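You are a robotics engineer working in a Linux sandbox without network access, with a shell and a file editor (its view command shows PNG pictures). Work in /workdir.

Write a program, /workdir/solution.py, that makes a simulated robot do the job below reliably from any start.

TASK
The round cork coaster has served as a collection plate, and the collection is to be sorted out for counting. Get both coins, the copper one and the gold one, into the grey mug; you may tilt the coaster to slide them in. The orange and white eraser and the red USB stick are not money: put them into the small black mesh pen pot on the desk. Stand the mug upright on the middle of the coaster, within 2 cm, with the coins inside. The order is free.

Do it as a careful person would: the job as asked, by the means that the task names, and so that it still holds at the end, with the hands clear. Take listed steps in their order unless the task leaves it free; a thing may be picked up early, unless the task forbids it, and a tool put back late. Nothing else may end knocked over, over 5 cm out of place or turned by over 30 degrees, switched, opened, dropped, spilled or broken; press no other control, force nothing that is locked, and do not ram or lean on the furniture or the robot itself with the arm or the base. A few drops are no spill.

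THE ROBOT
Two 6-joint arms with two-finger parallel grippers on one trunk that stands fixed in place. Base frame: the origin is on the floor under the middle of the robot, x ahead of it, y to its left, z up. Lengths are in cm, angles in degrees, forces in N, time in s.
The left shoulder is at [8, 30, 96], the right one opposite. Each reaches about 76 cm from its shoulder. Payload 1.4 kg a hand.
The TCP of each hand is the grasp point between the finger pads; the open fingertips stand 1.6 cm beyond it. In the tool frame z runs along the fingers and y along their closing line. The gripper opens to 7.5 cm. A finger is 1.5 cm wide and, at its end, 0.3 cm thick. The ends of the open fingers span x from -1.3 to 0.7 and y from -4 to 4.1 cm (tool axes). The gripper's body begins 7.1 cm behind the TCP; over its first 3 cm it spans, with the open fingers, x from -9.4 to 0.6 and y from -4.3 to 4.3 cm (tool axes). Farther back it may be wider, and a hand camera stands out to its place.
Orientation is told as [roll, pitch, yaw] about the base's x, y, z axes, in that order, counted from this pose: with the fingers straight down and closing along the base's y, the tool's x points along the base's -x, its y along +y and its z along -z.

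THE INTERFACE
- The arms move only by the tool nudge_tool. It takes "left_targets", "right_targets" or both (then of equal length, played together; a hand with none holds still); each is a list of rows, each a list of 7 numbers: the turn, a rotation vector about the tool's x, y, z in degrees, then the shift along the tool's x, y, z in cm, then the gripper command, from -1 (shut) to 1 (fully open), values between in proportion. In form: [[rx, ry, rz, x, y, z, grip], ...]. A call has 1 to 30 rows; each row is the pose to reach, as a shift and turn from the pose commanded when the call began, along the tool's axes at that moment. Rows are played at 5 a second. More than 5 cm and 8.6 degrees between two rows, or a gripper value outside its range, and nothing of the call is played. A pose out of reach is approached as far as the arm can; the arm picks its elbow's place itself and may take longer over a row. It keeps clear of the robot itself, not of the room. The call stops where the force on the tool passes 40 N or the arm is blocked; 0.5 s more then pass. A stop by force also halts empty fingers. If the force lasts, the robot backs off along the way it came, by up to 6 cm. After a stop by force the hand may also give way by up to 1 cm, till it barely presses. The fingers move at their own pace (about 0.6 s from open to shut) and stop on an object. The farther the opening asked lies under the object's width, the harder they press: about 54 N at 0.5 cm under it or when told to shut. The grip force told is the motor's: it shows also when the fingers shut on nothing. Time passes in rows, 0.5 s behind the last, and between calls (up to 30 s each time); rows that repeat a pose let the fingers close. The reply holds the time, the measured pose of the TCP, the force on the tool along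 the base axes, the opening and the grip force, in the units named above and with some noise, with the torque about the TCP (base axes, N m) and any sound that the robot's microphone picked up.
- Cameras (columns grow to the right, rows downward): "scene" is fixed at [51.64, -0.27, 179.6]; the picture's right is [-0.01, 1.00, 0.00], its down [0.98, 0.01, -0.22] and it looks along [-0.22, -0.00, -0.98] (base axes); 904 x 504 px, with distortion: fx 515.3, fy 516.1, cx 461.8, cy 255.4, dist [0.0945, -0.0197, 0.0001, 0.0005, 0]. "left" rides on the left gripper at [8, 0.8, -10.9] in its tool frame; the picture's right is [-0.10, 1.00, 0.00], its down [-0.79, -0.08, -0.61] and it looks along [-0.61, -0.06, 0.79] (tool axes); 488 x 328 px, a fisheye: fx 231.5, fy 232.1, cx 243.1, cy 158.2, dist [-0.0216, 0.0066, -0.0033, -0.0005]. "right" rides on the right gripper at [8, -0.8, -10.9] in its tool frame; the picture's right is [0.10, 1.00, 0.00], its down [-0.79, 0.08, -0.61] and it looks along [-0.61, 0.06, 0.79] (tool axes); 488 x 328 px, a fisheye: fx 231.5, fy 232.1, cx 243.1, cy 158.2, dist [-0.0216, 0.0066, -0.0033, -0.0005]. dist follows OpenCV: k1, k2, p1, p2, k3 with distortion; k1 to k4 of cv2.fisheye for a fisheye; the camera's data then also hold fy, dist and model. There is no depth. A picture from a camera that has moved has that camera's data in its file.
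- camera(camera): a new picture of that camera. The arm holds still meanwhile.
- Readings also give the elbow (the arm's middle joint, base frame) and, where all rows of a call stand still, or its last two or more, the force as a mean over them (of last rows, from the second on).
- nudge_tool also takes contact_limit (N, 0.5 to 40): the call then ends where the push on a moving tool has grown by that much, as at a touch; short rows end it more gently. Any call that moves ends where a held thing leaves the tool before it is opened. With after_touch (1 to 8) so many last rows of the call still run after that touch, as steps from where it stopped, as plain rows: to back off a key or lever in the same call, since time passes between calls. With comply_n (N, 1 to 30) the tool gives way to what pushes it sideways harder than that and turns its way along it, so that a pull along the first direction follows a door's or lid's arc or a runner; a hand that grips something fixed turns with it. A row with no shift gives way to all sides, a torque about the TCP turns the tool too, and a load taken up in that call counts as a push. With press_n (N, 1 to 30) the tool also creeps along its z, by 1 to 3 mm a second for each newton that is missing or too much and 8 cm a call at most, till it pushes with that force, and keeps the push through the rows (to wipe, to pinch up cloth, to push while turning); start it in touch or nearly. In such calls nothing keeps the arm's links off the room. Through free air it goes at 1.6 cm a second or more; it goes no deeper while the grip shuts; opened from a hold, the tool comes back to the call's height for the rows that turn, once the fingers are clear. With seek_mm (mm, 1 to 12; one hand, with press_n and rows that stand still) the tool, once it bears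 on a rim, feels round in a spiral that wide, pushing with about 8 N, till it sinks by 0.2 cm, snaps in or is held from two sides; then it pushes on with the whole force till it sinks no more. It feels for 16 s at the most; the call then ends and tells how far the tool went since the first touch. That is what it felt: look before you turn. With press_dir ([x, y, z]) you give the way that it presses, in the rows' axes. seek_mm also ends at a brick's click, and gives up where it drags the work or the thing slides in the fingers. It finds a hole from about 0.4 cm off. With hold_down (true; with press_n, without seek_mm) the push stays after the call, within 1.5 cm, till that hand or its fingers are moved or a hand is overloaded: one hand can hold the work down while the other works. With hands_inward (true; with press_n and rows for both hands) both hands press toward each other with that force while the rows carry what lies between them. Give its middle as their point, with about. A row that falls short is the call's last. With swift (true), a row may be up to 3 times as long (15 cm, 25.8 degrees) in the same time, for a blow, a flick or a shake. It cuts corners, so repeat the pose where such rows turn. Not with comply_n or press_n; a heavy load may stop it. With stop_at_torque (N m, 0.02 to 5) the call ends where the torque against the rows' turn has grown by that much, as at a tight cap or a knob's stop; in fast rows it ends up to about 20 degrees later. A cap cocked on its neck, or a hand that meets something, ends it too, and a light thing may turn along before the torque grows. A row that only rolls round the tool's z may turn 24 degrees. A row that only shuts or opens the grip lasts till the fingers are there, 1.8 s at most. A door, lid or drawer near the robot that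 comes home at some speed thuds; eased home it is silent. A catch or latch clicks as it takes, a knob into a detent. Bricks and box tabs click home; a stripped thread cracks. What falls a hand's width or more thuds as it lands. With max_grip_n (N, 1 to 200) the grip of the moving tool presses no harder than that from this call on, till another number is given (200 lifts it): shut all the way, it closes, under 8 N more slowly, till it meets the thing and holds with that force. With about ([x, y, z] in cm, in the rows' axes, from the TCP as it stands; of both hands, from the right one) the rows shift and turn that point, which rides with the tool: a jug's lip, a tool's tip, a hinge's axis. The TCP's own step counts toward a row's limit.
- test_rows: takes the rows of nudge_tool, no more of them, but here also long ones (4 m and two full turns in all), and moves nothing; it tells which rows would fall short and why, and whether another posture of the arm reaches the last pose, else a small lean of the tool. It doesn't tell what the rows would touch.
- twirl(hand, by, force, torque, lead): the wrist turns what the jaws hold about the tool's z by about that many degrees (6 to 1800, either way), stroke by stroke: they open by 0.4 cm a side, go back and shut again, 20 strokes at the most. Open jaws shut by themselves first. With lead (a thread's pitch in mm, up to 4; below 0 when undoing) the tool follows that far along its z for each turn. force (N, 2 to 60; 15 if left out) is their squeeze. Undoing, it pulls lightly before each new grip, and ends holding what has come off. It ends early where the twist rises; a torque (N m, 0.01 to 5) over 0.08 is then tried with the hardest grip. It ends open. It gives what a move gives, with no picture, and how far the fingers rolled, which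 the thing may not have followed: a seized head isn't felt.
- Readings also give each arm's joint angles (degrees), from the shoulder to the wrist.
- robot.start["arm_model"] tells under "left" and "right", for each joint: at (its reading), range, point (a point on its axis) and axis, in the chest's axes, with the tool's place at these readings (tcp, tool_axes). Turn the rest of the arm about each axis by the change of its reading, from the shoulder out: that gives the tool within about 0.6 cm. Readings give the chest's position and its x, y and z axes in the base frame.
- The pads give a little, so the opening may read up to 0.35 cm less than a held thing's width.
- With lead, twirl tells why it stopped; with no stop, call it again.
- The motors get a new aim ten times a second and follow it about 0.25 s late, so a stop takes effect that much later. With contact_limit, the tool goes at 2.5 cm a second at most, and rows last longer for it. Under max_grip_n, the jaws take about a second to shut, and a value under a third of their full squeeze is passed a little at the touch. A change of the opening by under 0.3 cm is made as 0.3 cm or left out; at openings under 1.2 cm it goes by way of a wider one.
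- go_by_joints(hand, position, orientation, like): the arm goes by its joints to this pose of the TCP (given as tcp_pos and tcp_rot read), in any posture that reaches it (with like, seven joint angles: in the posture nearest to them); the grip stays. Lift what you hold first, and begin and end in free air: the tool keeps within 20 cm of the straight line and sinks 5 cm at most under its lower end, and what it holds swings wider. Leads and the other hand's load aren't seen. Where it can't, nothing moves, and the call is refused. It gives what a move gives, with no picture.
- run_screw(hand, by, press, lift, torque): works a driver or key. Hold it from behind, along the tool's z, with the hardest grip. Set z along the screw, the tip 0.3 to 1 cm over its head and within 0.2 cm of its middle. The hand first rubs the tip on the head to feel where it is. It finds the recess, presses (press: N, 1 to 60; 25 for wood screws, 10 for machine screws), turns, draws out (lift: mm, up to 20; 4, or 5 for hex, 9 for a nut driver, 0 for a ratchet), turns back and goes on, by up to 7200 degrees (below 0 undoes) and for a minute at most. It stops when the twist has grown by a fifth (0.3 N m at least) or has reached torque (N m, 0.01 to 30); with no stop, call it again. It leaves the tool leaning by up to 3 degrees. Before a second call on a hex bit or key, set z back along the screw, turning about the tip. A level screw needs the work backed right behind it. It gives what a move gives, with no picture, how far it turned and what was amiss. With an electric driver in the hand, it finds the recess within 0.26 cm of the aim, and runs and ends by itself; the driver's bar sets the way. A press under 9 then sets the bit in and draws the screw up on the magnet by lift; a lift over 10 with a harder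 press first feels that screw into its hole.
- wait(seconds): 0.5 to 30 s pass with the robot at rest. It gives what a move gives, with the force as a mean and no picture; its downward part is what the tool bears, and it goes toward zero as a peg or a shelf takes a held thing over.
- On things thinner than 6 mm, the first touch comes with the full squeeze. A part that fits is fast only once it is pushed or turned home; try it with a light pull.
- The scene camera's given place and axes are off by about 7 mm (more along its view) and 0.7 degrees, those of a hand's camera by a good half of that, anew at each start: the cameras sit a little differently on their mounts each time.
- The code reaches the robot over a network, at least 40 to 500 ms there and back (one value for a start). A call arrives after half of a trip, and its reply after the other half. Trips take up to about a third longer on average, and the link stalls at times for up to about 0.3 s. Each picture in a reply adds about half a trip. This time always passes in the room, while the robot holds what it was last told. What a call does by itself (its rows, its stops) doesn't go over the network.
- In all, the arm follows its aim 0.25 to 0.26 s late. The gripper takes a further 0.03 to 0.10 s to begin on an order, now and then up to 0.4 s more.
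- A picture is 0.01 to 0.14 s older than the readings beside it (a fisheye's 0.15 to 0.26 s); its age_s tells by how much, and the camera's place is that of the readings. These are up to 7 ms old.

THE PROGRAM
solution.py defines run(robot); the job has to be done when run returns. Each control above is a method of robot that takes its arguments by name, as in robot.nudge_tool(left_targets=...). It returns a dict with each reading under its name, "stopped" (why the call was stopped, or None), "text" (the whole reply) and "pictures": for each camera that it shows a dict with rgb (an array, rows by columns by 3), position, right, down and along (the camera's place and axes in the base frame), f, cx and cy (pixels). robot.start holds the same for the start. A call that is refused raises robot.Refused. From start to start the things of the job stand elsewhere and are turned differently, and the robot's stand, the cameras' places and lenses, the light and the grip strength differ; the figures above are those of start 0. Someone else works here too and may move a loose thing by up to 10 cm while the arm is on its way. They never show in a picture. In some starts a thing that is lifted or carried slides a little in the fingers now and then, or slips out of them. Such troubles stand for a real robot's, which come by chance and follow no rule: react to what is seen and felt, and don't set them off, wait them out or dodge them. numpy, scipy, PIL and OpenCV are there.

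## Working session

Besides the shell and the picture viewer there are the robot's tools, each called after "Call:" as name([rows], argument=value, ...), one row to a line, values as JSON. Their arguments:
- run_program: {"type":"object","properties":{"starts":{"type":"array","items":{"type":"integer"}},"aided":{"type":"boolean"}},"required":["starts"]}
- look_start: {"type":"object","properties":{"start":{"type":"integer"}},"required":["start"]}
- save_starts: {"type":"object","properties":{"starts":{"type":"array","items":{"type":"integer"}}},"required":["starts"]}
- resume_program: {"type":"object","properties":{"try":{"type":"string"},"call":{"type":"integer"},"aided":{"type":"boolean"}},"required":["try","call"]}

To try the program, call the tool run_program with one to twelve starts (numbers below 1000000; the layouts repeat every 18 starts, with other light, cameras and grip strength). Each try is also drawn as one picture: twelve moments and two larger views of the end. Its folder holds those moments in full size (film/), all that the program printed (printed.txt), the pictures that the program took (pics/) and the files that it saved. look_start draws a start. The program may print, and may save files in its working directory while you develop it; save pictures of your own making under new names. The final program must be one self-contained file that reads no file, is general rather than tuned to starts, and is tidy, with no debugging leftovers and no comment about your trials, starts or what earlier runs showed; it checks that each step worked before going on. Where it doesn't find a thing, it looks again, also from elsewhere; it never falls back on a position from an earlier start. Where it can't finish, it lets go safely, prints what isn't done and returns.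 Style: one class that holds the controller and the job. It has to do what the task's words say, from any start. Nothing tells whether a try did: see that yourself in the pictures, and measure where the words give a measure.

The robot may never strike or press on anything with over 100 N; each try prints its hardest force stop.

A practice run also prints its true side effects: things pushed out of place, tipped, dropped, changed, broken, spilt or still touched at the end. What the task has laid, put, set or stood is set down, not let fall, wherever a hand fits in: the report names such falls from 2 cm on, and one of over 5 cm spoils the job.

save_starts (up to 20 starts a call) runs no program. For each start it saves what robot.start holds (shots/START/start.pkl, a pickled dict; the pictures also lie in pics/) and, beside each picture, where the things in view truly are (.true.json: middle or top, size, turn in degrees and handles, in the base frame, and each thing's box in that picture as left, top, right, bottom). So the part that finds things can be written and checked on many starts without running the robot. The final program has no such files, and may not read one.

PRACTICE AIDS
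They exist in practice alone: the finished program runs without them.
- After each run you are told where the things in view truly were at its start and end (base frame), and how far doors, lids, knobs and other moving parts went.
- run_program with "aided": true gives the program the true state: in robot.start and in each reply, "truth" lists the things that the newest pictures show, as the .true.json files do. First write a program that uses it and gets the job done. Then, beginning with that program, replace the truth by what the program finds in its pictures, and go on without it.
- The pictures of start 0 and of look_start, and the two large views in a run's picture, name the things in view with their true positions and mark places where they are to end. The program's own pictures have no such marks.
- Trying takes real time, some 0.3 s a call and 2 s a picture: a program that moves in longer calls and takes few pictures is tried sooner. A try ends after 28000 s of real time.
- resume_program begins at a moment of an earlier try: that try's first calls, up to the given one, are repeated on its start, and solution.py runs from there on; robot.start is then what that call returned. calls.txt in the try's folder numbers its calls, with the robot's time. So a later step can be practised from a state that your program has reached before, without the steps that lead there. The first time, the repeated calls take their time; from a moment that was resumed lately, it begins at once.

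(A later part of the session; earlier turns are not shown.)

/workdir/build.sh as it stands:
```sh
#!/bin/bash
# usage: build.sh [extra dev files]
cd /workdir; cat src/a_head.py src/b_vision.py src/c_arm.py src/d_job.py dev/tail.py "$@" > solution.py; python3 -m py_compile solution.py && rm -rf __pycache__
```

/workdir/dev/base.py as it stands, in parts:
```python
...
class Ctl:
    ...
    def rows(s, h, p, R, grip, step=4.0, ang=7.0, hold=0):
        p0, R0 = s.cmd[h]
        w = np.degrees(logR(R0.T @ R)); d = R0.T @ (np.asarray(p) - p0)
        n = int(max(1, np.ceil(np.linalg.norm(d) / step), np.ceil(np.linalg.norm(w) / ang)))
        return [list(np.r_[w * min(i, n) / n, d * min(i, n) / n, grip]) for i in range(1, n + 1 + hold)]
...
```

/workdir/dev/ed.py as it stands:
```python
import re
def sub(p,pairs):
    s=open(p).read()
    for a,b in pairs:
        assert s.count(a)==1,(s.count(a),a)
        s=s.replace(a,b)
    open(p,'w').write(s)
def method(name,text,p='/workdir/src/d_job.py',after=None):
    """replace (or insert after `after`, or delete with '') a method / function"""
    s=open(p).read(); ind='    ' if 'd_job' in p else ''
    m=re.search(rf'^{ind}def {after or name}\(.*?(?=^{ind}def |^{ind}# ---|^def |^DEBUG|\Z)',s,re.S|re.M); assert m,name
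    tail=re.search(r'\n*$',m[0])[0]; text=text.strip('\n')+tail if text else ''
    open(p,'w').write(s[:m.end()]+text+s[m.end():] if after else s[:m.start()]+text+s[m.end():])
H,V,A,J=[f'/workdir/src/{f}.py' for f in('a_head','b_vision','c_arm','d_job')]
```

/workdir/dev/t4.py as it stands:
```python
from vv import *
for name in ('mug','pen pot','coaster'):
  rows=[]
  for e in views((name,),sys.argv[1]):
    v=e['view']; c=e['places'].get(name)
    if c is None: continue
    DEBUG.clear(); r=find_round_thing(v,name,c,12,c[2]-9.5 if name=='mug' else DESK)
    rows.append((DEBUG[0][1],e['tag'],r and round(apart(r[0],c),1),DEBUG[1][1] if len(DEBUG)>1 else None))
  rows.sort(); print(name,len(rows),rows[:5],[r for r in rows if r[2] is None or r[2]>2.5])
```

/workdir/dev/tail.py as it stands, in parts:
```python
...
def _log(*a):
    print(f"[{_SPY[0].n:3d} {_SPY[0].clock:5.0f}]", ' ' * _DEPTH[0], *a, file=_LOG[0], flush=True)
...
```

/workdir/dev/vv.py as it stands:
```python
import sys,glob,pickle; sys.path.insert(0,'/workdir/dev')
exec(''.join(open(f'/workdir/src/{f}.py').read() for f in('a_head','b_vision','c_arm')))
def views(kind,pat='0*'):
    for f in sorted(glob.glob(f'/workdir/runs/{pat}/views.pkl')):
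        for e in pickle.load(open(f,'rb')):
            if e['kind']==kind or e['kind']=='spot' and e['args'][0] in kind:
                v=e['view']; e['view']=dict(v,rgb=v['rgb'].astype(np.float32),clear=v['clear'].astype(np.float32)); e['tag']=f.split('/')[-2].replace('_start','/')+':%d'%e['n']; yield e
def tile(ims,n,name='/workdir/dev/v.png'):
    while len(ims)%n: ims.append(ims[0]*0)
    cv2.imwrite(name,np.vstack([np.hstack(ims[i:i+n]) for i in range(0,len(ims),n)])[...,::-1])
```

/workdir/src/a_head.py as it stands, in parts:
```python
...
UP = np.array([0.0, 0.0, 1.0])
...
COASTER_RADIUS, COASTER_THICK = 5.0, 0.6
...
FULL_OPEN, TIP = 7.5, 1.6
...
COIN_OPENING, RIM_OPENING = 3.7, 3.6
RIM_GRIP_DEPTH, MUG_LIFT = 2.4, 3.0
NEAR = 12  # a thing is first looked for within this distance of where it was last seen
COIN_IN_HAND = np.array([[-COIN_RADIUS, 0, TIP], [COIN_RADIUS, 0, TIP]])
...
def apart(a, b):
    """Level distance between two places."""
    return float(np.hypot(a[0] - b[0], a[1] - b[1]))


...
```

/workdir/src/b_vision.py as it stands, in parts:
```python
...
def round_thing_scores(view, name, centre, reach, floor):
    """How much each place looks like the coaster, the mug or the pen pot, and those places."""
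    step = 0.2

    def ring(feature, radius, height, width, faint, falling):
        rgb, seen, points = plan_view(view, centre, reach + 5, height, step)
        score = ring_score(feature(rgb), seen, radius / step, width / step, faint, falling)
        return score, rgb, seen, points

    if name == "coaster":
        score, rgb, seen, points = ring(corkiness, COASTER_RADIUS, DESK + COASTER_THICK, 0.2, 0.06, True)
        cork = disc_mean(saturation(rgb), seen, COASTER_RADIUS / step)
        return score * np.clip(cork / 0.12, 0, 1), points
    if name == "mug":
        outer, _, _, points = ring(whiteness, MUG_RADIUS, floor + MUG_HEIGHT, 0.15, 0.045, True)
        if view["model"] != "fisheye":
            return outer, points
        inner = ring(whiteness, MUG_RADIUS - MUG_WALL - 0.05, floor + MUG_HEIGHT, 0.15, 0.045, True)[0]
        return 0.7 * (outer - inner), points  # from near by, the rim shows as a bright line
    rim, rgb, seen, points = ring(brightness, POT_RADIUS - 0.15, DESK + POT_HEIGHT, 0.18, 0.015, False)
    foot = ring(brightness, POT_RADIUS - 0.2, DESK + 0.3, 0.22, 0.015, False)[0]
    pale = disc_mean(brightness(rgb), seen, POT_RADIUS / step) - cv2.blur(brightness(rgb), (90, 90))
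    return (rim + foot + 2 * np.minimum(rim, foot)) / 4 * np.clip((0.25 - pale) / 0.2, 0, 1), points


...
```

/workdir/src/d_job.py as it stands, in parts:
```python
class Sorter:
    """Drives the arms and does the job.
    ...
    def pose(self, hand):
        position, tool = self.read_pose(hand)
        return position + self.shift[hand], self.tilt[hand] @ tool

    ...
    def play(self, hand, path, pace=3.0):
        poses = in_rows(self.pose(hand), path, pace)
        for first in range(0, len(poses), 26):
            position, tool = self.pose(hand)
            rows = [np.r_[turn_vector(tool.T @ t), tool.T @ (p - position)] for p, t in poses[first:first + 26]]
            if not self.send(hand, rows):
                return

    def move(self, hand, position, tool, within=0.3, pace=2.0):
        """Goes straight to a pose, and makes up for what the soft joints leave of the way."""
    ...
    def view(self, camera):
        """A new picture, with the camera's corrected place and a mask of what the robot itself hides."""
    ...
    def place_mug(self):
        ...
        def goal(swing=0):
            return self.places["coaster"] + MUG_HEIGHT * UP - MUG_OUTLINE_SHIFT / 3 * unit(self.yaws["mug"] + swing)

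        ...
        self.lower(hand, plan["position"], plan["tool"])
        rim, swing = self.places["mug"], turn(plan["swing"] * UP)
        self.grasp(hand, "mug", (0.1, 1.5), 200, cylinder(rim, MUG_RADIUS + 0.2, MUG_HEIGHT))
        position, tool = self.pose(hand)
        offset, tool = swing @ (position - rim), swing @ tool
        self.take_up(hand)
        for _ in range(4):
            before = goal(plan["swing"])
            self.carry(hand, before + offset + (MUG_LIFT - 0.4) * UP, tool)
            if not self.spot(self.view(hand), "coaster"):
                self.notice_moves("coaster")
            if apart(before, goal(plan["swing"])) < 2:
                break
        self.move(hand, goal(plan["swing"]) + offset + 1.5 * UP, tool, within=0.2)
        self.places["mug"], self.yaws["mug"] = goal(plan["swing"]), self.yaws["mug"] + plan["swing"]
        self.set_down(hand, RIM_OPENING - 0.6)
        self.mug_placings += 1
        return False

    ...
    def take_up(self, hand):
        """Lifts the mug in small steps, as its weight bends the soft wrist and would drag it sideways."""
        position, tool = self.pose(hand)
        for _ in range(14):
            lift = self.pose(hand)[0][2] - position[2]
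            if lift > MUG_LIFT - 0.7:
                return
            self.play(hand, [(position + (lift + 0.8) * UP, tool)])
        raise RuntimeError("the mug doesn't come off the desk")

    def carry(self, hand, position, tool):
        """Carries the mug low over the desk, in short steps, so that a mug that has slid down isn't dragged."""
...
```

View /workdir/dev/v.png

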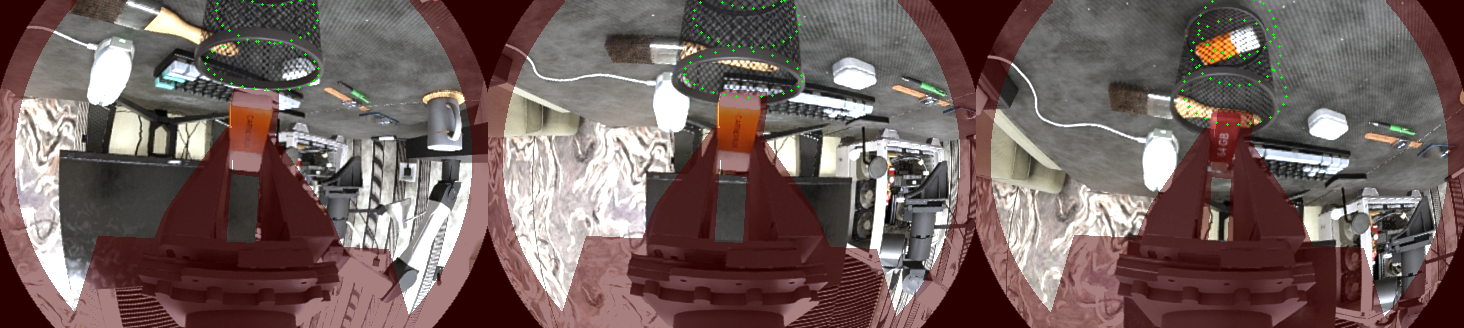

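```bash
cd /workdir; cat > /tmp/e4.py <<'E'
import sys; sys.path.insert(0,'/workdir/dev')
from ed import *
sub(H,[("RIM_GRIP_DEPTH, MUG_LIFT = 2.4, 3.0\n","RIM_GRIP_DEPTH = 2.4\nMUG_LIFT = 2.0  # clears the coaster and flat clutter, and leaves a slipping mug little room to swing\n")])
sub(V,[("""    return (rim + foot + 2 * np.minimum(rim, foot)) / 4 * np.clip((0.25 - pale) / 0.2, 0, 1), points
""","""    score = (rim + foot + 2 * np.minimum(rim, foot)) / 4 * np.clip((0.25 - pale) / 0.2, 0, 1)
    if view["model"] == "fisheye":  # a leaning hand may see the rim alone
        score = np.maximum(score, 0.5 * rim * (np.linalg.norm((points - centre)[..., :2], axis=-1) < 2.5))
    return score, points
""")])
sub(J,[("""            self.carry(hand, before + offset + (MUG_LIFT - 0.4) * UP, tool)
""","""            self.carry(hand, before + offset + (MUG_LIFT - COASTER_THICK) * UP, tool)
"""),
("""        self.move(hand, goal(plan["swing"]) + offset + 1.5 * UP, tool, within=0.2)
""","""        self.move(hand, goal(plan["swing"]) + offset + 1.2 * UP, tool, within=0.2)
"""),
("""            if lift > MUG_LIFT - 0.7:
                return
            self.play(hand, [(position + (lift + 0.8) * UP, tool)])
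""","""            if lift > MUG_LIFT - 0.6:
                return
            self.play(hand, [(position + min(lift + 0.8, MUG_LIFT) * UP, tool)])
""")])
E
python3 /tmp/e4.py; python3 dev/t4.py '01[2-6]*'; cat > dev/slip.py <<'E'

# emulated slips: name -> list of (height of the hand over the grasp, distance from the grasp) at which the fingers let go once
_SLIPS = {'coin': [(2.5, 0), (8, 6)], 'mug': [(0.5, 8)], 'eraser': [(2.5, 0)], 'USB stick': [(8, 5)]}
_send = Sorter.send
def _slipping(self, hand, rows, **o):
    if self.held and self.held['hand'] == hand and _SLIPS.get(self.held['name']) and not o:
        h, d = _SLIPS[self.held['name']][0]; p, t = self.pose(hand); p0 = self.held['pose'][0]
        ks = [k for k, r in enumerate(rows) if (p + t @ r[3:])[2] - p0[2] > h and apart(p + t @ r[3:], p0) >= d]
        if ks:
            _SLIPS[self.held['name']].pop(0); k = ks[0]; rows = list(rows) + [rows[-1]] * max(0, k + 4 - len(rows))
            g = lambda i: 2 * (self.held['width'] + 0.6) / FULL_OPEN - 1 if k <= i < k + 2 else -1
            real = self.robot.r.nudge_tool
            class _R:
                def __getattr__(s, a): return getattr(rr, a)
                def nudge_tool(s, **kw):
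                    kw[hand + '_targets'] = [r[:6] + [g(i)] for i, r in enumerate(kw[hand + '_targets'])]
                    return rr.nudge_tool(**kw)
            rr = self.robot.r; self.robot.r = _R(); _log('EMULATED SLIP', self.held['name'], k, len(rows))
            try: return _send(self, hand, rows[:30])
            finally: self.robot.r = rr
    return _send(self, hand, rows, **o)
Sorter.send = _slipping
E
./build.sh dev/slip.py
```

```text
mug 68 [(0.78, '013/7:46', 0.7, 0.63), (0.84, '012/2:96', 0.2, 0.76), (0.87, '013/1:8', 0.1, 0.51), (0.87, '013/3:293', 0.2, 0.89), (0.88, '016/13:8', 1.8, 0.86)] [(0.96, '012/2:8', 16.1, 0.93)]
pen pot 33 [(0.34, '016/13:159', 0.5, 0.21), (0.34, '016/6:201', 0.7, 0.31), (0.36, '013/3:378', 0.5, 0.34), (0.36, '016/3:176', 0.8, 0.36), (0.37, '013/5:200', 1.3, 0.37)] []
coaster 120 [(0.74, '012/14:125', 0.5, 0.43), (0.74, '013/7:198', 0.5, 0.43), (0.74, '016/15:122', 0.9, 0.46), (0.74, '016/3:54', 0.4, 0.73), (0.75, '013/3:57', 0.4, 0.73)] [(0.95, '013/4:9', 2.6, 1.0), (0.95, '013/6:22', 2.6, 1.0), (0.95, '016/15:18', 3.2, 1.0), (0.95, '016/6:22', 2.7, 1.0)]
```

Call:
run_program(starts=[10,11,17])

```text
start 10: the program ran to its end; ended at 647 s after 424 calls; force stops 0; side effects: none; picture: runs/017_start10/film.png
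truly, at the start (base frame, cm): coin middle [26.6, 14.0, 75.7], turned 6.0 degrees; mug middle [43.3, -1.4, 79.7], turned -45.0 degrees; coin middle [30.6, 14.4, 75.7], turned 6.0 degrees; eraser middle [60.3, -3.6, 75.6], turned 135.0 degrees; pen pot middle [53.2, -21.8, 79.9], turned 125.0 degrees; red usb stick middle [45.9, -15.6, 75.4], turned 143.0 degrees; coaster top [28.6, 14.7, 75.6], turned 6.0 degrees; buckle watch strap middle [39.2, 27.7, 75.2], turned to 0.9 degrees (shut -20.0, open 75.0); smart watch middle [43.1, 24.0, 75.5], turned 47.0 degrees; blue phone middle [29.5, 37.3, 75.4], turned 56.0 degrees; long watch strap middle [47.9, 19.6, 75.2], turned to 0.8 degrees (shut -20.0, open 75.0); pen middle [44.8, 16.5, 75.5], turned -43.0 degrees; phone charging disc middle [56.0, 42.6, 88.1], turned to -0.0 degrees (shut 0.0, open 73.0); control key middle [57.0, 22.0, 77.6], slid to -0.0 (shut 0.0, open 0.4); coaster middle [28.6, 14.7, 75.3], turned 6.0 degrees; shift key middle [59.1, 22.6, 77.6], slid to -0.0 (shut 0.0, open 0.4)
truly, at the end (base frame, cm): coin middle [27.2, 11.3, 76.4], turned -37.0 degrees; mug middle [27.9, 11.9, 80.3], turned -56.0 degrees; coin middle [27.5, 11.4, 76.6], turned -40.0 degrees; eraser middle [53.1, -22.0, 76.0], turned 161.0 degrees; pen pot middle [53.0, -21.7, 79.9], turned 126.0 degrees; red usb stick middle [53.1, -23.1, 77.0], turned 75.0 degrees; coaster top [26.8, 12.8, 75.6], turned -2.0 degrees; buckle watch strap middle [39.2, 27.7, 75.2], turned to 0.9 degrees (shut -20.0, open 75.0); smart watch middle [43.1, 24.0, 75.5], turned 47.0 degrees; blue phone middle [29.5, 37.3, 75.4], turned 56.0 degrees; long watch strap middle [47.9, 19.6, 75.2], turned to 0.8 degrees (shut -20.0, open 75.0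); pen middle [44.8, 16.5, 75.5], turned -43.0 degrees; phone charging disc middle [56.0, 42.6, 88.1], turned to -0.0 degrees (shut 0.0, open 73.0); control key middle [57.0, 22.0, 77.6], slid to -0.0 (shut 0.0, open 0.4); shift key middle [59.1, 22.6, 77.6], slid to -0.0 (shut 0.0, open 0.4); caps lock key middle [60.1, 24.2, 77.7], slid to -0.0 (shut 0.0, open 0.4)
truly, parts that move: buckle watch strap turns from -20 (shut) to 75 (open) degrees: 0.9 at the start, 0.9 to 0.9 on the way, 0.9 at the end; long watch strap turns from -20 (shut) to 75 (open) degrees: 0.8 at the start, 0.8 to 0.8 on the way, 0.8 at the end; phone charging disc turns from 0 (shut) to 73 (open) degrees: -0 at the start, -0 to -0 on the way, -0 at the end; control key slides from 0 (shut) to 4 (open) mm: -0 at the start, -0 to -0 on the way, -0 at the end; shift key slides from 0 (shut) to 4 (open) mm: -0 at the start, -0 to -0 on the way, -0 at the end; earbud case lid turns from 0 (shut) to 105 (open) degrees: -0 at the start, -0 to -0 on the way, -0 at the end; caps lock key slides from 0 (shut) to 4 (open) mm: -0 at the start, -0 to -0 on the way, -0 at the end; alt key slides from 0 (shut) to 4 (open) mm: -0 at the start, -0 to -0 on the way, -0 at the end
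Setback: the coin slipped out of the fingers.
Setback: the coin slipped out of the fingers.
Setback: the mug slipped out of the fingers.
Setback: the mug slid in the fingers.
Setback: the left hand doesn't see the mug.
Setback: the right hand doesn't see the mug.
Setback: the USB stick slipped out of the fingers.
The job is done.
calls 424, clock 647, cpu 24

start 11: the program ran to its end; ended at 302 s after 238 calls; force stops 0; side effects: none; picture: runs/017_start11/film.png
truly, at the start (base frame, cm): coin middle [25.2, 25.8, 75.7], turned -124.0 degrees; mug middle [37.8, 7.1, 79.7], turned -45.0 degrees; coin middle [23.0, 22.4, 75.7], turned -124.0 degrees; eraser middle [52.7, 2.5, 75.6], turned 159.0 degrees; pen pot middle [56.7, -11.3, 79.9], turned 162.0 degrees; red usb stick middle [42.4, -12.0, 75.4], turned 143.0 degrees; coaster top [24.5, 23.8, 75.6], turned -124.0 degrees; smart watch middle [39.6, 27.6, 75.5], turned 47.0 degrees; buckle watch strap middle [35.7, 31.2, 75.2], turned to 0.9 degrees (shut -20.0, open 75.0); long watch strap middle [44.3, 23.2, 75.2], turned to 0.8 degrees (shut -20.0, open 75.0); pen middle [41.2, 20.0, 75.5], turned -43.0 degrees; control key middle [53.5, 25.5, 77.6], slid to -0.0 (shut 0.0, open 0.4); shift key middle [55.5, 26.1, 77.6], slid to -0.0 (shut 0.0, open 0.4); system key middle [55.1, 23.8, 77.6], slid to -0.0 (shut 0.0, open 0.4); phone charging disc middle [52.4, 46.1, 88.1], turned to -0.0 degrees (shut 0.0, open 73.0); caps lock key middle [56.6, 27.8, 77.7], slid to -0.0 (shut 0.0, open 0.4)
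truly, at the end (base frame, cm): mug middle [24.6, 22.3, 80.5], turned -90.0 degrees; coin middle [23.0, 22.5, 75.7], turned -124.0 degrees; eraser middle [55.6, -11.5, 78.5], turned 5.0 degrees; pen pot middle [56.9, -11.2, 79.9], turned 163.0 degrees; red usb stick middle [57.2, -10.3, 76.3], turned -108.0 degrees; coaster top [24.5, 23.9, 75.6], turned -124.0 degrees; smart watch middle [39.6, 27.6, 75.5], turned 47.0 degrees; buckle watch strap middle [35.7, 31.2, 75.2], turned to 0.9 degrees (shut -20.0, open 75.0); long watch strap middle [44.3, 23.2, 75.2], turned to 0.8 degrees (shut -20.0, open 75.0); pen middle [41.2, 20.0, 75.5], turned -43.0 degrees; control key middle [53.5, 25.5, 77.6], slid to -0.0 (shut 0.0, open 0.4); shift key middle [55.5, 26.1, 77.6], slid to -0.0 (shut 0.0, open 0.4); system key middle [55.1, 23.8, 77.6], slid to -0.0 (shut 0.0, open 0.4); caps lock key middle [56.6, 27.8, 77.7], slid to -0.0 (shut 0.0, open 0.4); phone charging disc middle [52.4, 46.1, 88.1], turned to -0.0 degrees (shut 0.0, open 73.0); tab key middle [57.8, 29.2, 77.8], slid to -0.0 (shut 0.0, open 0.4)
truly, parts that move: buckle watch strap turns from -20 (shut) to 75 (open) degrees: 0.9 at the start, 0.9 to 0.9 on the way, 0.9 at the end; long watch strap turns from -20 (shut) to 75 (open) degrees: 0.8 at the start, 0.8 to 0.8 on the way, 0.8 at the end; control key slides from 0 (shut) to 4 (open) mm: -0 at the start, -0 to -0 on the way, -0 at the end; shift key slides from 0 (shut) to 4 (open) mm: -0 at the start, -0 to -0 on the way, -0 at the end; system key slides from 0 (shut) to 4 (open) mm: -0 at the start, -0 to -0 on the way, -0 at the end; phone charging disc turns from 0 (shut) to 73 (open) degrees: -0 at the start, -0 to -0 on the way, -0 at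 the end; caps lock key slides from 0 (shut) to 4 (open) mm: -0 at the start, -0 to -0 on the way, -0 at the end; earbud case lid turns from 0 (shut) to 105 (open) degrees: -0 at the start, -0 to -0 on the way, -0 at the end
Setback: the left arm has no way to look at the coaster.
Setback: the left arm has no way to look at the coaster.
Setback: the left arm has no way to look at the coaster.
Setback: the left arm has no way to look at the coaster.
Setback: the left arm has no way to look at the coaster.
Setback: the left arm has no way to look at the coaster.
Setback: the left arm has no way to look at the coaster.
Setback: the left arm has no way to look at the coaster.
Setback: the left arm has no way to look at the coaster.
Setback: the left arm has no way to look at the coaster.
Setback: the mug slipped out of the fingers.
Setback: the right arm has no way to take the USB stick.
Setback: the USB stick slipped out of the fingers.
Not done: the coins aren't both in the mug.
calls 238, clock 302, cpu 17

start 17: the program ran to its end; ended at 571 s after 463 calls; force stops 0; side effects: none; picture: runs/017_start17/film.png
truly, at the start (base frame, cm): coin middle [33.3, 18.9, 75.7], turned -148.0 degrees; mug middle [40.2, -3.4, 79.7], turned -45.0 degrees; coin middle [29.9, 16.8, 75.7], turned -148.0 degrees; eraser middle [61.2, -6.7, 75.6], turned -45.0 degrees; pen pot middle [62.9, -21.8, 79.9], turned 176.0 degrees; red usb stick middle [49.4, -19.1, 75.4], turned 143.0 degrees; coaster top [31.8, 17.4, 75.6], turned -148.0 degrees; buckle watch strap middle [42.8, 24.1, 75.2], turned to 0.9 degrees (shut -20.0, open 75.0); blue phone middle [33.0, 33.7, 75.4], turned 56.0 degrees; smart watch middle [46.7, 20.5, 75.5], turned 47.0 degrees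; coaster middle [31.8, 17.4, 75.3], turned -148.0 degrees; phone charging disc middle [59.5, 39.0, 88.1], turned to -0.0 degrees (shut 0.0, open 73.0); long watch strap middle [51.4, 16.1, 75.2], turned to 0.8 degrees (shut -20.0, open 75.0); pen middle [48.3, 12.9, 75.5], turned -43.0 degrees; control key middle [60.5, 18.5, 77.6], slid to -0.0 (shut 0.0, open 0.4); charging stand middle [62.4, 38.2, 81.7], turned -34.0 degrees
truly, at the end (base frame, cm): coin middle [31.2, 17.4, 76.4], turned -159.0 degrees; mug middle [32.4, 15.9, 80.3], turned -51.0 degrees; coin middle [30.3, 19.0, 76.5], turned -155.0 degrees; eraser middle [64.9, -22.1, 76.0], turned 162.0 degrees; pen pot middle [65.3, -22.2, 79.9], turned -179.0 degrees; red usb stick middle [66.8, -22.7, 77.0], turned 180.0 degrees; coaster top [31.7, 17.0, 75.6], turned -148.0 degrees; buckle watch strap middle [42.8, 24.1, 75.2], turned to 0.9 degrees (shut -20.0, open 75.0); blue phone middle [33.0, 33.7, 75.4], turned 56.0 degrees; smart watch middle [46.7, 20.5, 75.5], turned 47.0 degrees; coaster middle [31.7, 17.0, 75.3], turned -148.0 degrees; phone charging disc middle [59.5, 39.0, 88.1], turned to -0.0 degrees (shut 0.0, open 73.0); long watch strap middle [51.4, 16.1, 75.2], turned to 0.8 degrees (shut -20.0, open 75.0); pen middle [48.3, 12.9, 75.5], turned -43.0 degrees; control key middle [60.5, 18.5, 77.6], slid to -0.0 (shut 0.0, open 0.4); charging stand middle [62.4, 38.2, 81.7], turned -34.0 degrees
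truly, parts that move: buckle watch strap turns from -20 (shut) to 75 (open) degrees: 0.9 at the start, 0.9 to 0.9 on the way, 0.9 at the end; phone charging disc turns from 0 (shut) to 73 (open) degrees: -0 at the start, -0 to -0 on the way, -0 at the end; long watch strap turns from -20 (shut) to 75 (open) degrees: 0.8 at the start, 0.8 to 0.8 on the way, 0.8 at the end; control key slides from 0 (shut) to 4 (open) mm: -0 at the start, -0 to -0 on the way, -0 at the end; earbud case lid turns from 0 (shut) to 105 (open) degrees: -0 at the start, -0 to -0 on the way, -0 at the end; system key slides from 0 (shut) to 4 (open) mm: -0 at the start, -0 to -0 on the way, -0 at the end; shift key slides from 0 (shut) to 4 (open) mm: -0 at the start, -0 to -0 on the way, -0 at the end; second alt key slides from 0 (shut) to 4 (open) mm: -0 at the start, -0 to -0 on the way, -0 at the end
Setback: the coin slipped out of the fingers.
Setback: the coin slipped out of the fingers.
Setback: the mug slipped out of the fingers.
Setback: the fingertips came down on something 1.7 cm high.
Setback: the fingertips don't come to stand beside the eraser.
Setback: the USB stick slipped out of the fingers.
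Setback: the fingers missed the USB stick: they shut to 0.0 cm.
The job is done.
calls 463, clock 571, cpu 19
```

```bash
cd /workdir && ls && wc -l src/*.py && cat build.sh && ls runs | tail -20
```

```text
build.sh
dev
lg
pics
runs
sheet
shots
solution.py
src
start0
   96 src/a_head.py
  373 src/b_vision.py
   99 src/c_arm.py
  841 src/d_job.py
 1409 total
#!/bin/bash
# usage: build.sh [extra dev files]
cd /workdir; cat src/a_head.py src/b_vision.py src/c_arm.py src/d_job.py dev/tail.py "$@" > solution.py; python3 -m py_compile solution.py && rm -rf __pycache__
012_start14
012_start2
012_start8
013_start1
013_start3
013_start4
013_start5
013_start6
013_start7
014_start3
015_start3
016_start12
016_start13
016_start15
016_start16
016_start3
016_start6
017_start10
017_start11
017_start17
```

```bash
cd /workdir && cat src/a_head.py && cat src/c_arm.py
```

```text
"""Sorts out the collection plate: coins into the mug, the mug onto the coaster,
the eraser and the USB stick into the pen pot.

The scene camera finds the things roughly. Before every touch the hand's own camera
finds them again, because the arms stand a little off their readings and things get moved.
Lengths are in cm; angles are in degrees unless they are joint angles.
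"""
import cv2
import numpy as np
from scipy.optimize import least_squares
from scipy.spatial.transform import Rotation

HANDS = ("left", "right")
UP = np.array([0.0, 0.0, 1.0])

# The desk and the things on it.
DESK = 75.0
COASTER_RADIUS, COASTER_THICK = 5.0, 0.6
COIN_RADIUS, COIN_THICK = 1.2, 0.2
MUG_RADIUS, MUG_WALL, MUG_HEIGHT = 3.9, 0.4, 9.5
MUG_OUTLINE_SHIFT = 1.9  # the handle draws the middle of the mug's outline this far off its axis
POT_RADIUS, POT_HEIGHT = 4.0, 9.8
BARS = {  # whole length, length of the coloured part, width, height, hue of the coloured part
    "eraser": dict(length=6.2, coloured=4.0, width=2.2, height=1.2, hue=(14, 62), sleeve=True),
    "USB stick": dict(length=5.4, coloured=4.2, width=1.8, height=0.8, hue=(-25, 13), sleeve=False),
}
THINGS = ("mug", "coaster", "pen pot", *BARS)

# The robot. Shapes of the hand are in tool axes, with y counted from the face of a finger.
FULL_OPEN, TIP = 7.5, 1.6
FINGER_FRONT = np.array([[0.55, 0.29, 1.6], [0.55, 0.45, 0.8], [0.55, 0.6, 0], [0.55, 0.77, -1],
                         [0.55, 1.18, -2], [0.55, 1.59, -3], [0.55, 2.02, -4], [0.55, 2.38, -5]])
FINGER_BACK = np.array([[-0.6, 0.03, 1.6], [-1.16, 0.05, 1], [-2.09, 0.08, 0], [-3.01, 0.13, -1],
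                        [-3.93, 0.2, -2], [-4.85, 0.24, -3]])
PLATE_FRONT, PLATE_SIDE, PLATE_BOTTOM, PLATE_TOP = 16.3, 41.0, 85.0, 89.8
WORK_MIDDLE, WORK_REACH = np.array([42.0, -16.0, DESK]), 56
SHOULDERS, ARM_REACH = np.array([[8.0, 30.0], [8.0, -30.0]]), 70

# How things are handled.
TRAVEL_HEIGHT = 90.0
COIN_OPENING, RIM_OPENING = 3.7, 3.6
RIM_GRIP_DEPTH = 2.4
MUG_LIFT = 2.0  # clears the coaster and flat clutter, and leaves a slipping mug little room to swing
NEAR = 12  # a thing is first looked for within this distance of where it was last seen
COIN_IN_HAND = np.array([[-COIN_RADIUS, 0, TIP], [COIN_RADIUS, 0, TIP]])


# ------------------------------------------------------------------ geometry

def unit(degrees):
    """Level unit vectors with the given headings."""
    angle = np.radians(degrees)
    return np.stack([np.cos(angle), np.sin(angle), np.zeros_like(angle)], -1)


def heading(vector):
    return np.degrees(np.arctan2(vector[..., 1], vector[..., 0]))


def wrapped(degrees, period=360):
    return (degrees + period / 2) % period - period / 2


def at_height(xy, z):
    return np.array([xy[0], xy[1], z], float)


def apart(a, b):
    """Level distance between two places."""
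    return float(np.hypot(a[0] - b[0], a[1] - b[1]))


def turn(vector):
    return Rotation.from_rotvec(vector, degrees=True).as_matrix()


def turn_vector(matrix):
    return Rotation.from_matrix(matrix).as_rotvec(degrees=True)


def tool_axes(yaw, lean=0.0, roll=0.0):
    """The tool's axes as columns. With a positive lean the fingers point ahead along the yaw."""
    angles = np.stack(np.broadcast_arrays(roll, -lean, yaw), -1)
    return Rotation.from_euler("xyz", angles, degrees=True).as_matrix() @ np.diag([-1.0, 1, -1])


def along_line(corners, count):
    """Points spread over each piece of a polyline."""
    share = (np.arange(count) + 0.5) / count
    return (corners[:-1, None] + np.diff(corners, axis=0)[:, None] * share[:, None]).reshape(-1, 3)


def on_fingers(points, opening):
    """Points of one finger's shape, placed on both fingers."""
    return np.vstack([(points + [0, opening / 2, 0]) * [1, side, 1] for side in (-1, 1)])


# ------------------------------------------------------------------ the arms

def arm_of(start, hand):
    """The arm's model in the base frame, with the joint ranges that the plans keep to."""
    model = {key: np.array(value, float) for key, value in start["arm_model"][hand].items()}
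    used = np.linalg.norm(model["axis"], axis=1) > 0.5
    chest, origin = np.array(start["chest axes"]).T, np.array(start["chest position"])
    axes = model["axis"][used] @ chest.T
    limits = model["range"][used] + [4, -4]
    limits[1, 0], limits[2, 0], limits[3, 1] = -12, 20, 68  # elbow not far back, arm not straight, wrist not folded
    return dict(used=used, at=np.radians(model["at"][used]), limits=np.radians(limits),
                points=model["point"][used] @ chest.T + origin, axes=axes / np.linalg.norm(axes, axis=1)[:, None],
                tcp=chest @ model["tcp"] + origin, tool=Rotation.from_matrix(chest @ model["tool_axes"].T).as_matrix())


def forward(arm, joints):
    """For rows of joint angles: the TCP, the tool's axes, and a point and the axis of each joint."""
    rotation, shift = np.tile(np.eye(3), (len(joints), 1, 1)), np.zeros((len(joints), 3))
    points, axes = [], []
    for point, axis, angle in zip(arm["points"], arm["axes"], (joints - arm["at"]).T):
        points.append(rotation @ point + shift)
        axes.append(rotation @ axis)
        rotation = rotation @ Rotation.from_rotvec(np.outer(angle, axis)).as_matrix()
        shift = points[-1] - rotation @ point
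    return rotation @ arm["tcp"] + shift, rotation @ arm["tool"], np.stack(points, 1), np.stack(axes, 1)


def inverse(arm, positions, tools):
    """Joint angles for rows of tool poses, and which of the poses they reach."""
    joints = np.tile(arm["at"], (len(positions), 1))
    joints[:, 0] = np.radians(heading(positions - arm["points"][0])) * arm["axes"][0, 2]
    for _ in range(25):
        tcp, tool, points, axes = forward(arm, joints)
        miss = np.hstack([positions - tcp, 20 * Rotation.from_matrix(tools @ tool.swapaxes(1, 2)).as_rotvec()])
        if np.abs(miss).max() < 0.02:
            break
        jacobian = np.concatenate([np.cross(axes, tcp[:, None] - points), 20 * axes], 2)
        step = np.linalg.solve(jacobian @ jacobian.swapaxes(1, 2) + np.eye(6), jacobian @ miss[..., None])[..., 0]
        step *= 0.5 / np.maximum(np.abs(step).max(1, keepdims=True), 0.5)
        joints = np.clip(joints + step, *arm["limits"].T)
    return joints, np.abs(miss).max(1) < 0.1


def finger_shape(opening):
    """Points along the edges of both fingers."""
    front = np.vstack([FINGER_FRONT, [0.55, 2.6, -7.1]])
    back = np.vstack([FINGER_BACK, [-9.4, 0.3, -7.1]])
    edges = [np.vstack([line[:1], along_line(line, 2), line[-1:]]) for line in (front, front * [1, 0, 1], back)]
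    return on_fingers(np.vstack(edges), opening)


def hand_shape(hand, opening):
    """Balls that stand for the fingers, the gripper's body and the camera: middles and radii."""
    fingers = finger_shape(opening)
    body = box(np.linspace(-9.4, 0.6, 5), np.linspace(-4.3, 4.3, 4), [-7.1, -10])
    side = 0.8 if hand == "left" else -0.8
    balls = np.array([[8, side, -10.9, 1.9], [5, side, -11.5, 1.2], [2, side, -12, 1.2],
                      [-4.4, 0, -13, 2.9], [-4.4, 0, -17, 2.9]])
    return np.vstack([fingers, body, balls[:, :3]]), np.r_[np.zeros(len(fingers) + len(body)), balls[:, 3]]


def handle_points(rim, way):
    return rim + np.outer([4.9, 6.0, 6.9, 6.9], unit(way)) - np.outer([2.2, 2.2, 3.2, 5.0], UP)


def distance_to_tube(points, top, radius, wall):
    offset = points - top
    sideways = np.abs(np.hypot(offset[..., 0], offset[..., 1]) - radius + wall / 2) - wall / 2
    return np.hypot(np.maximum(sideways, 0), np.maximum(offset[..., 2], 0))


def choices(*values):
    """All combinations of the values, as one array for each."""
    return [grid.ravel() for grid in np.meshgrid(*[np.asarray(v, float) for v in values], indexing="ij")]


def resting_positions(place, floor, tools, aims, opening):
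    """TCP positions that put each tool's point of aim over the place, with the fingertips on the floor."""
    tips = on_fingers(np.array([FINGER_FRONT[0], FINGER_BACK[0]]), opening)
    positions = place - (tools @ aims[..., None])[..., 0]
    positions[:, 2] = floor - (tools[:, 2] @ tips.T).min(1)
    return positions


def in_rows(start, path, pace):
    """The path of poses from the start, cut into steps that make a row each."""
    rows = []
    for position, tool in path:
        shift, twist = position - start[0], turn_vector(tool @ start[1].T)
        count = max(1, int(np.ceil(max(np.linalg.norm(shift) / pace, np.linalg.norm(twist) / 5.5))))
        rows += [(start[0] + shift * k / count, turn(twist * k / count) @ start[1]) for k in range(1, count + 1)]
        start = position, tool
    return rows


def angle_between(tool, other):
    return np.linalg.norm(turn_vector(tool @ other.T), axis=-1)
```

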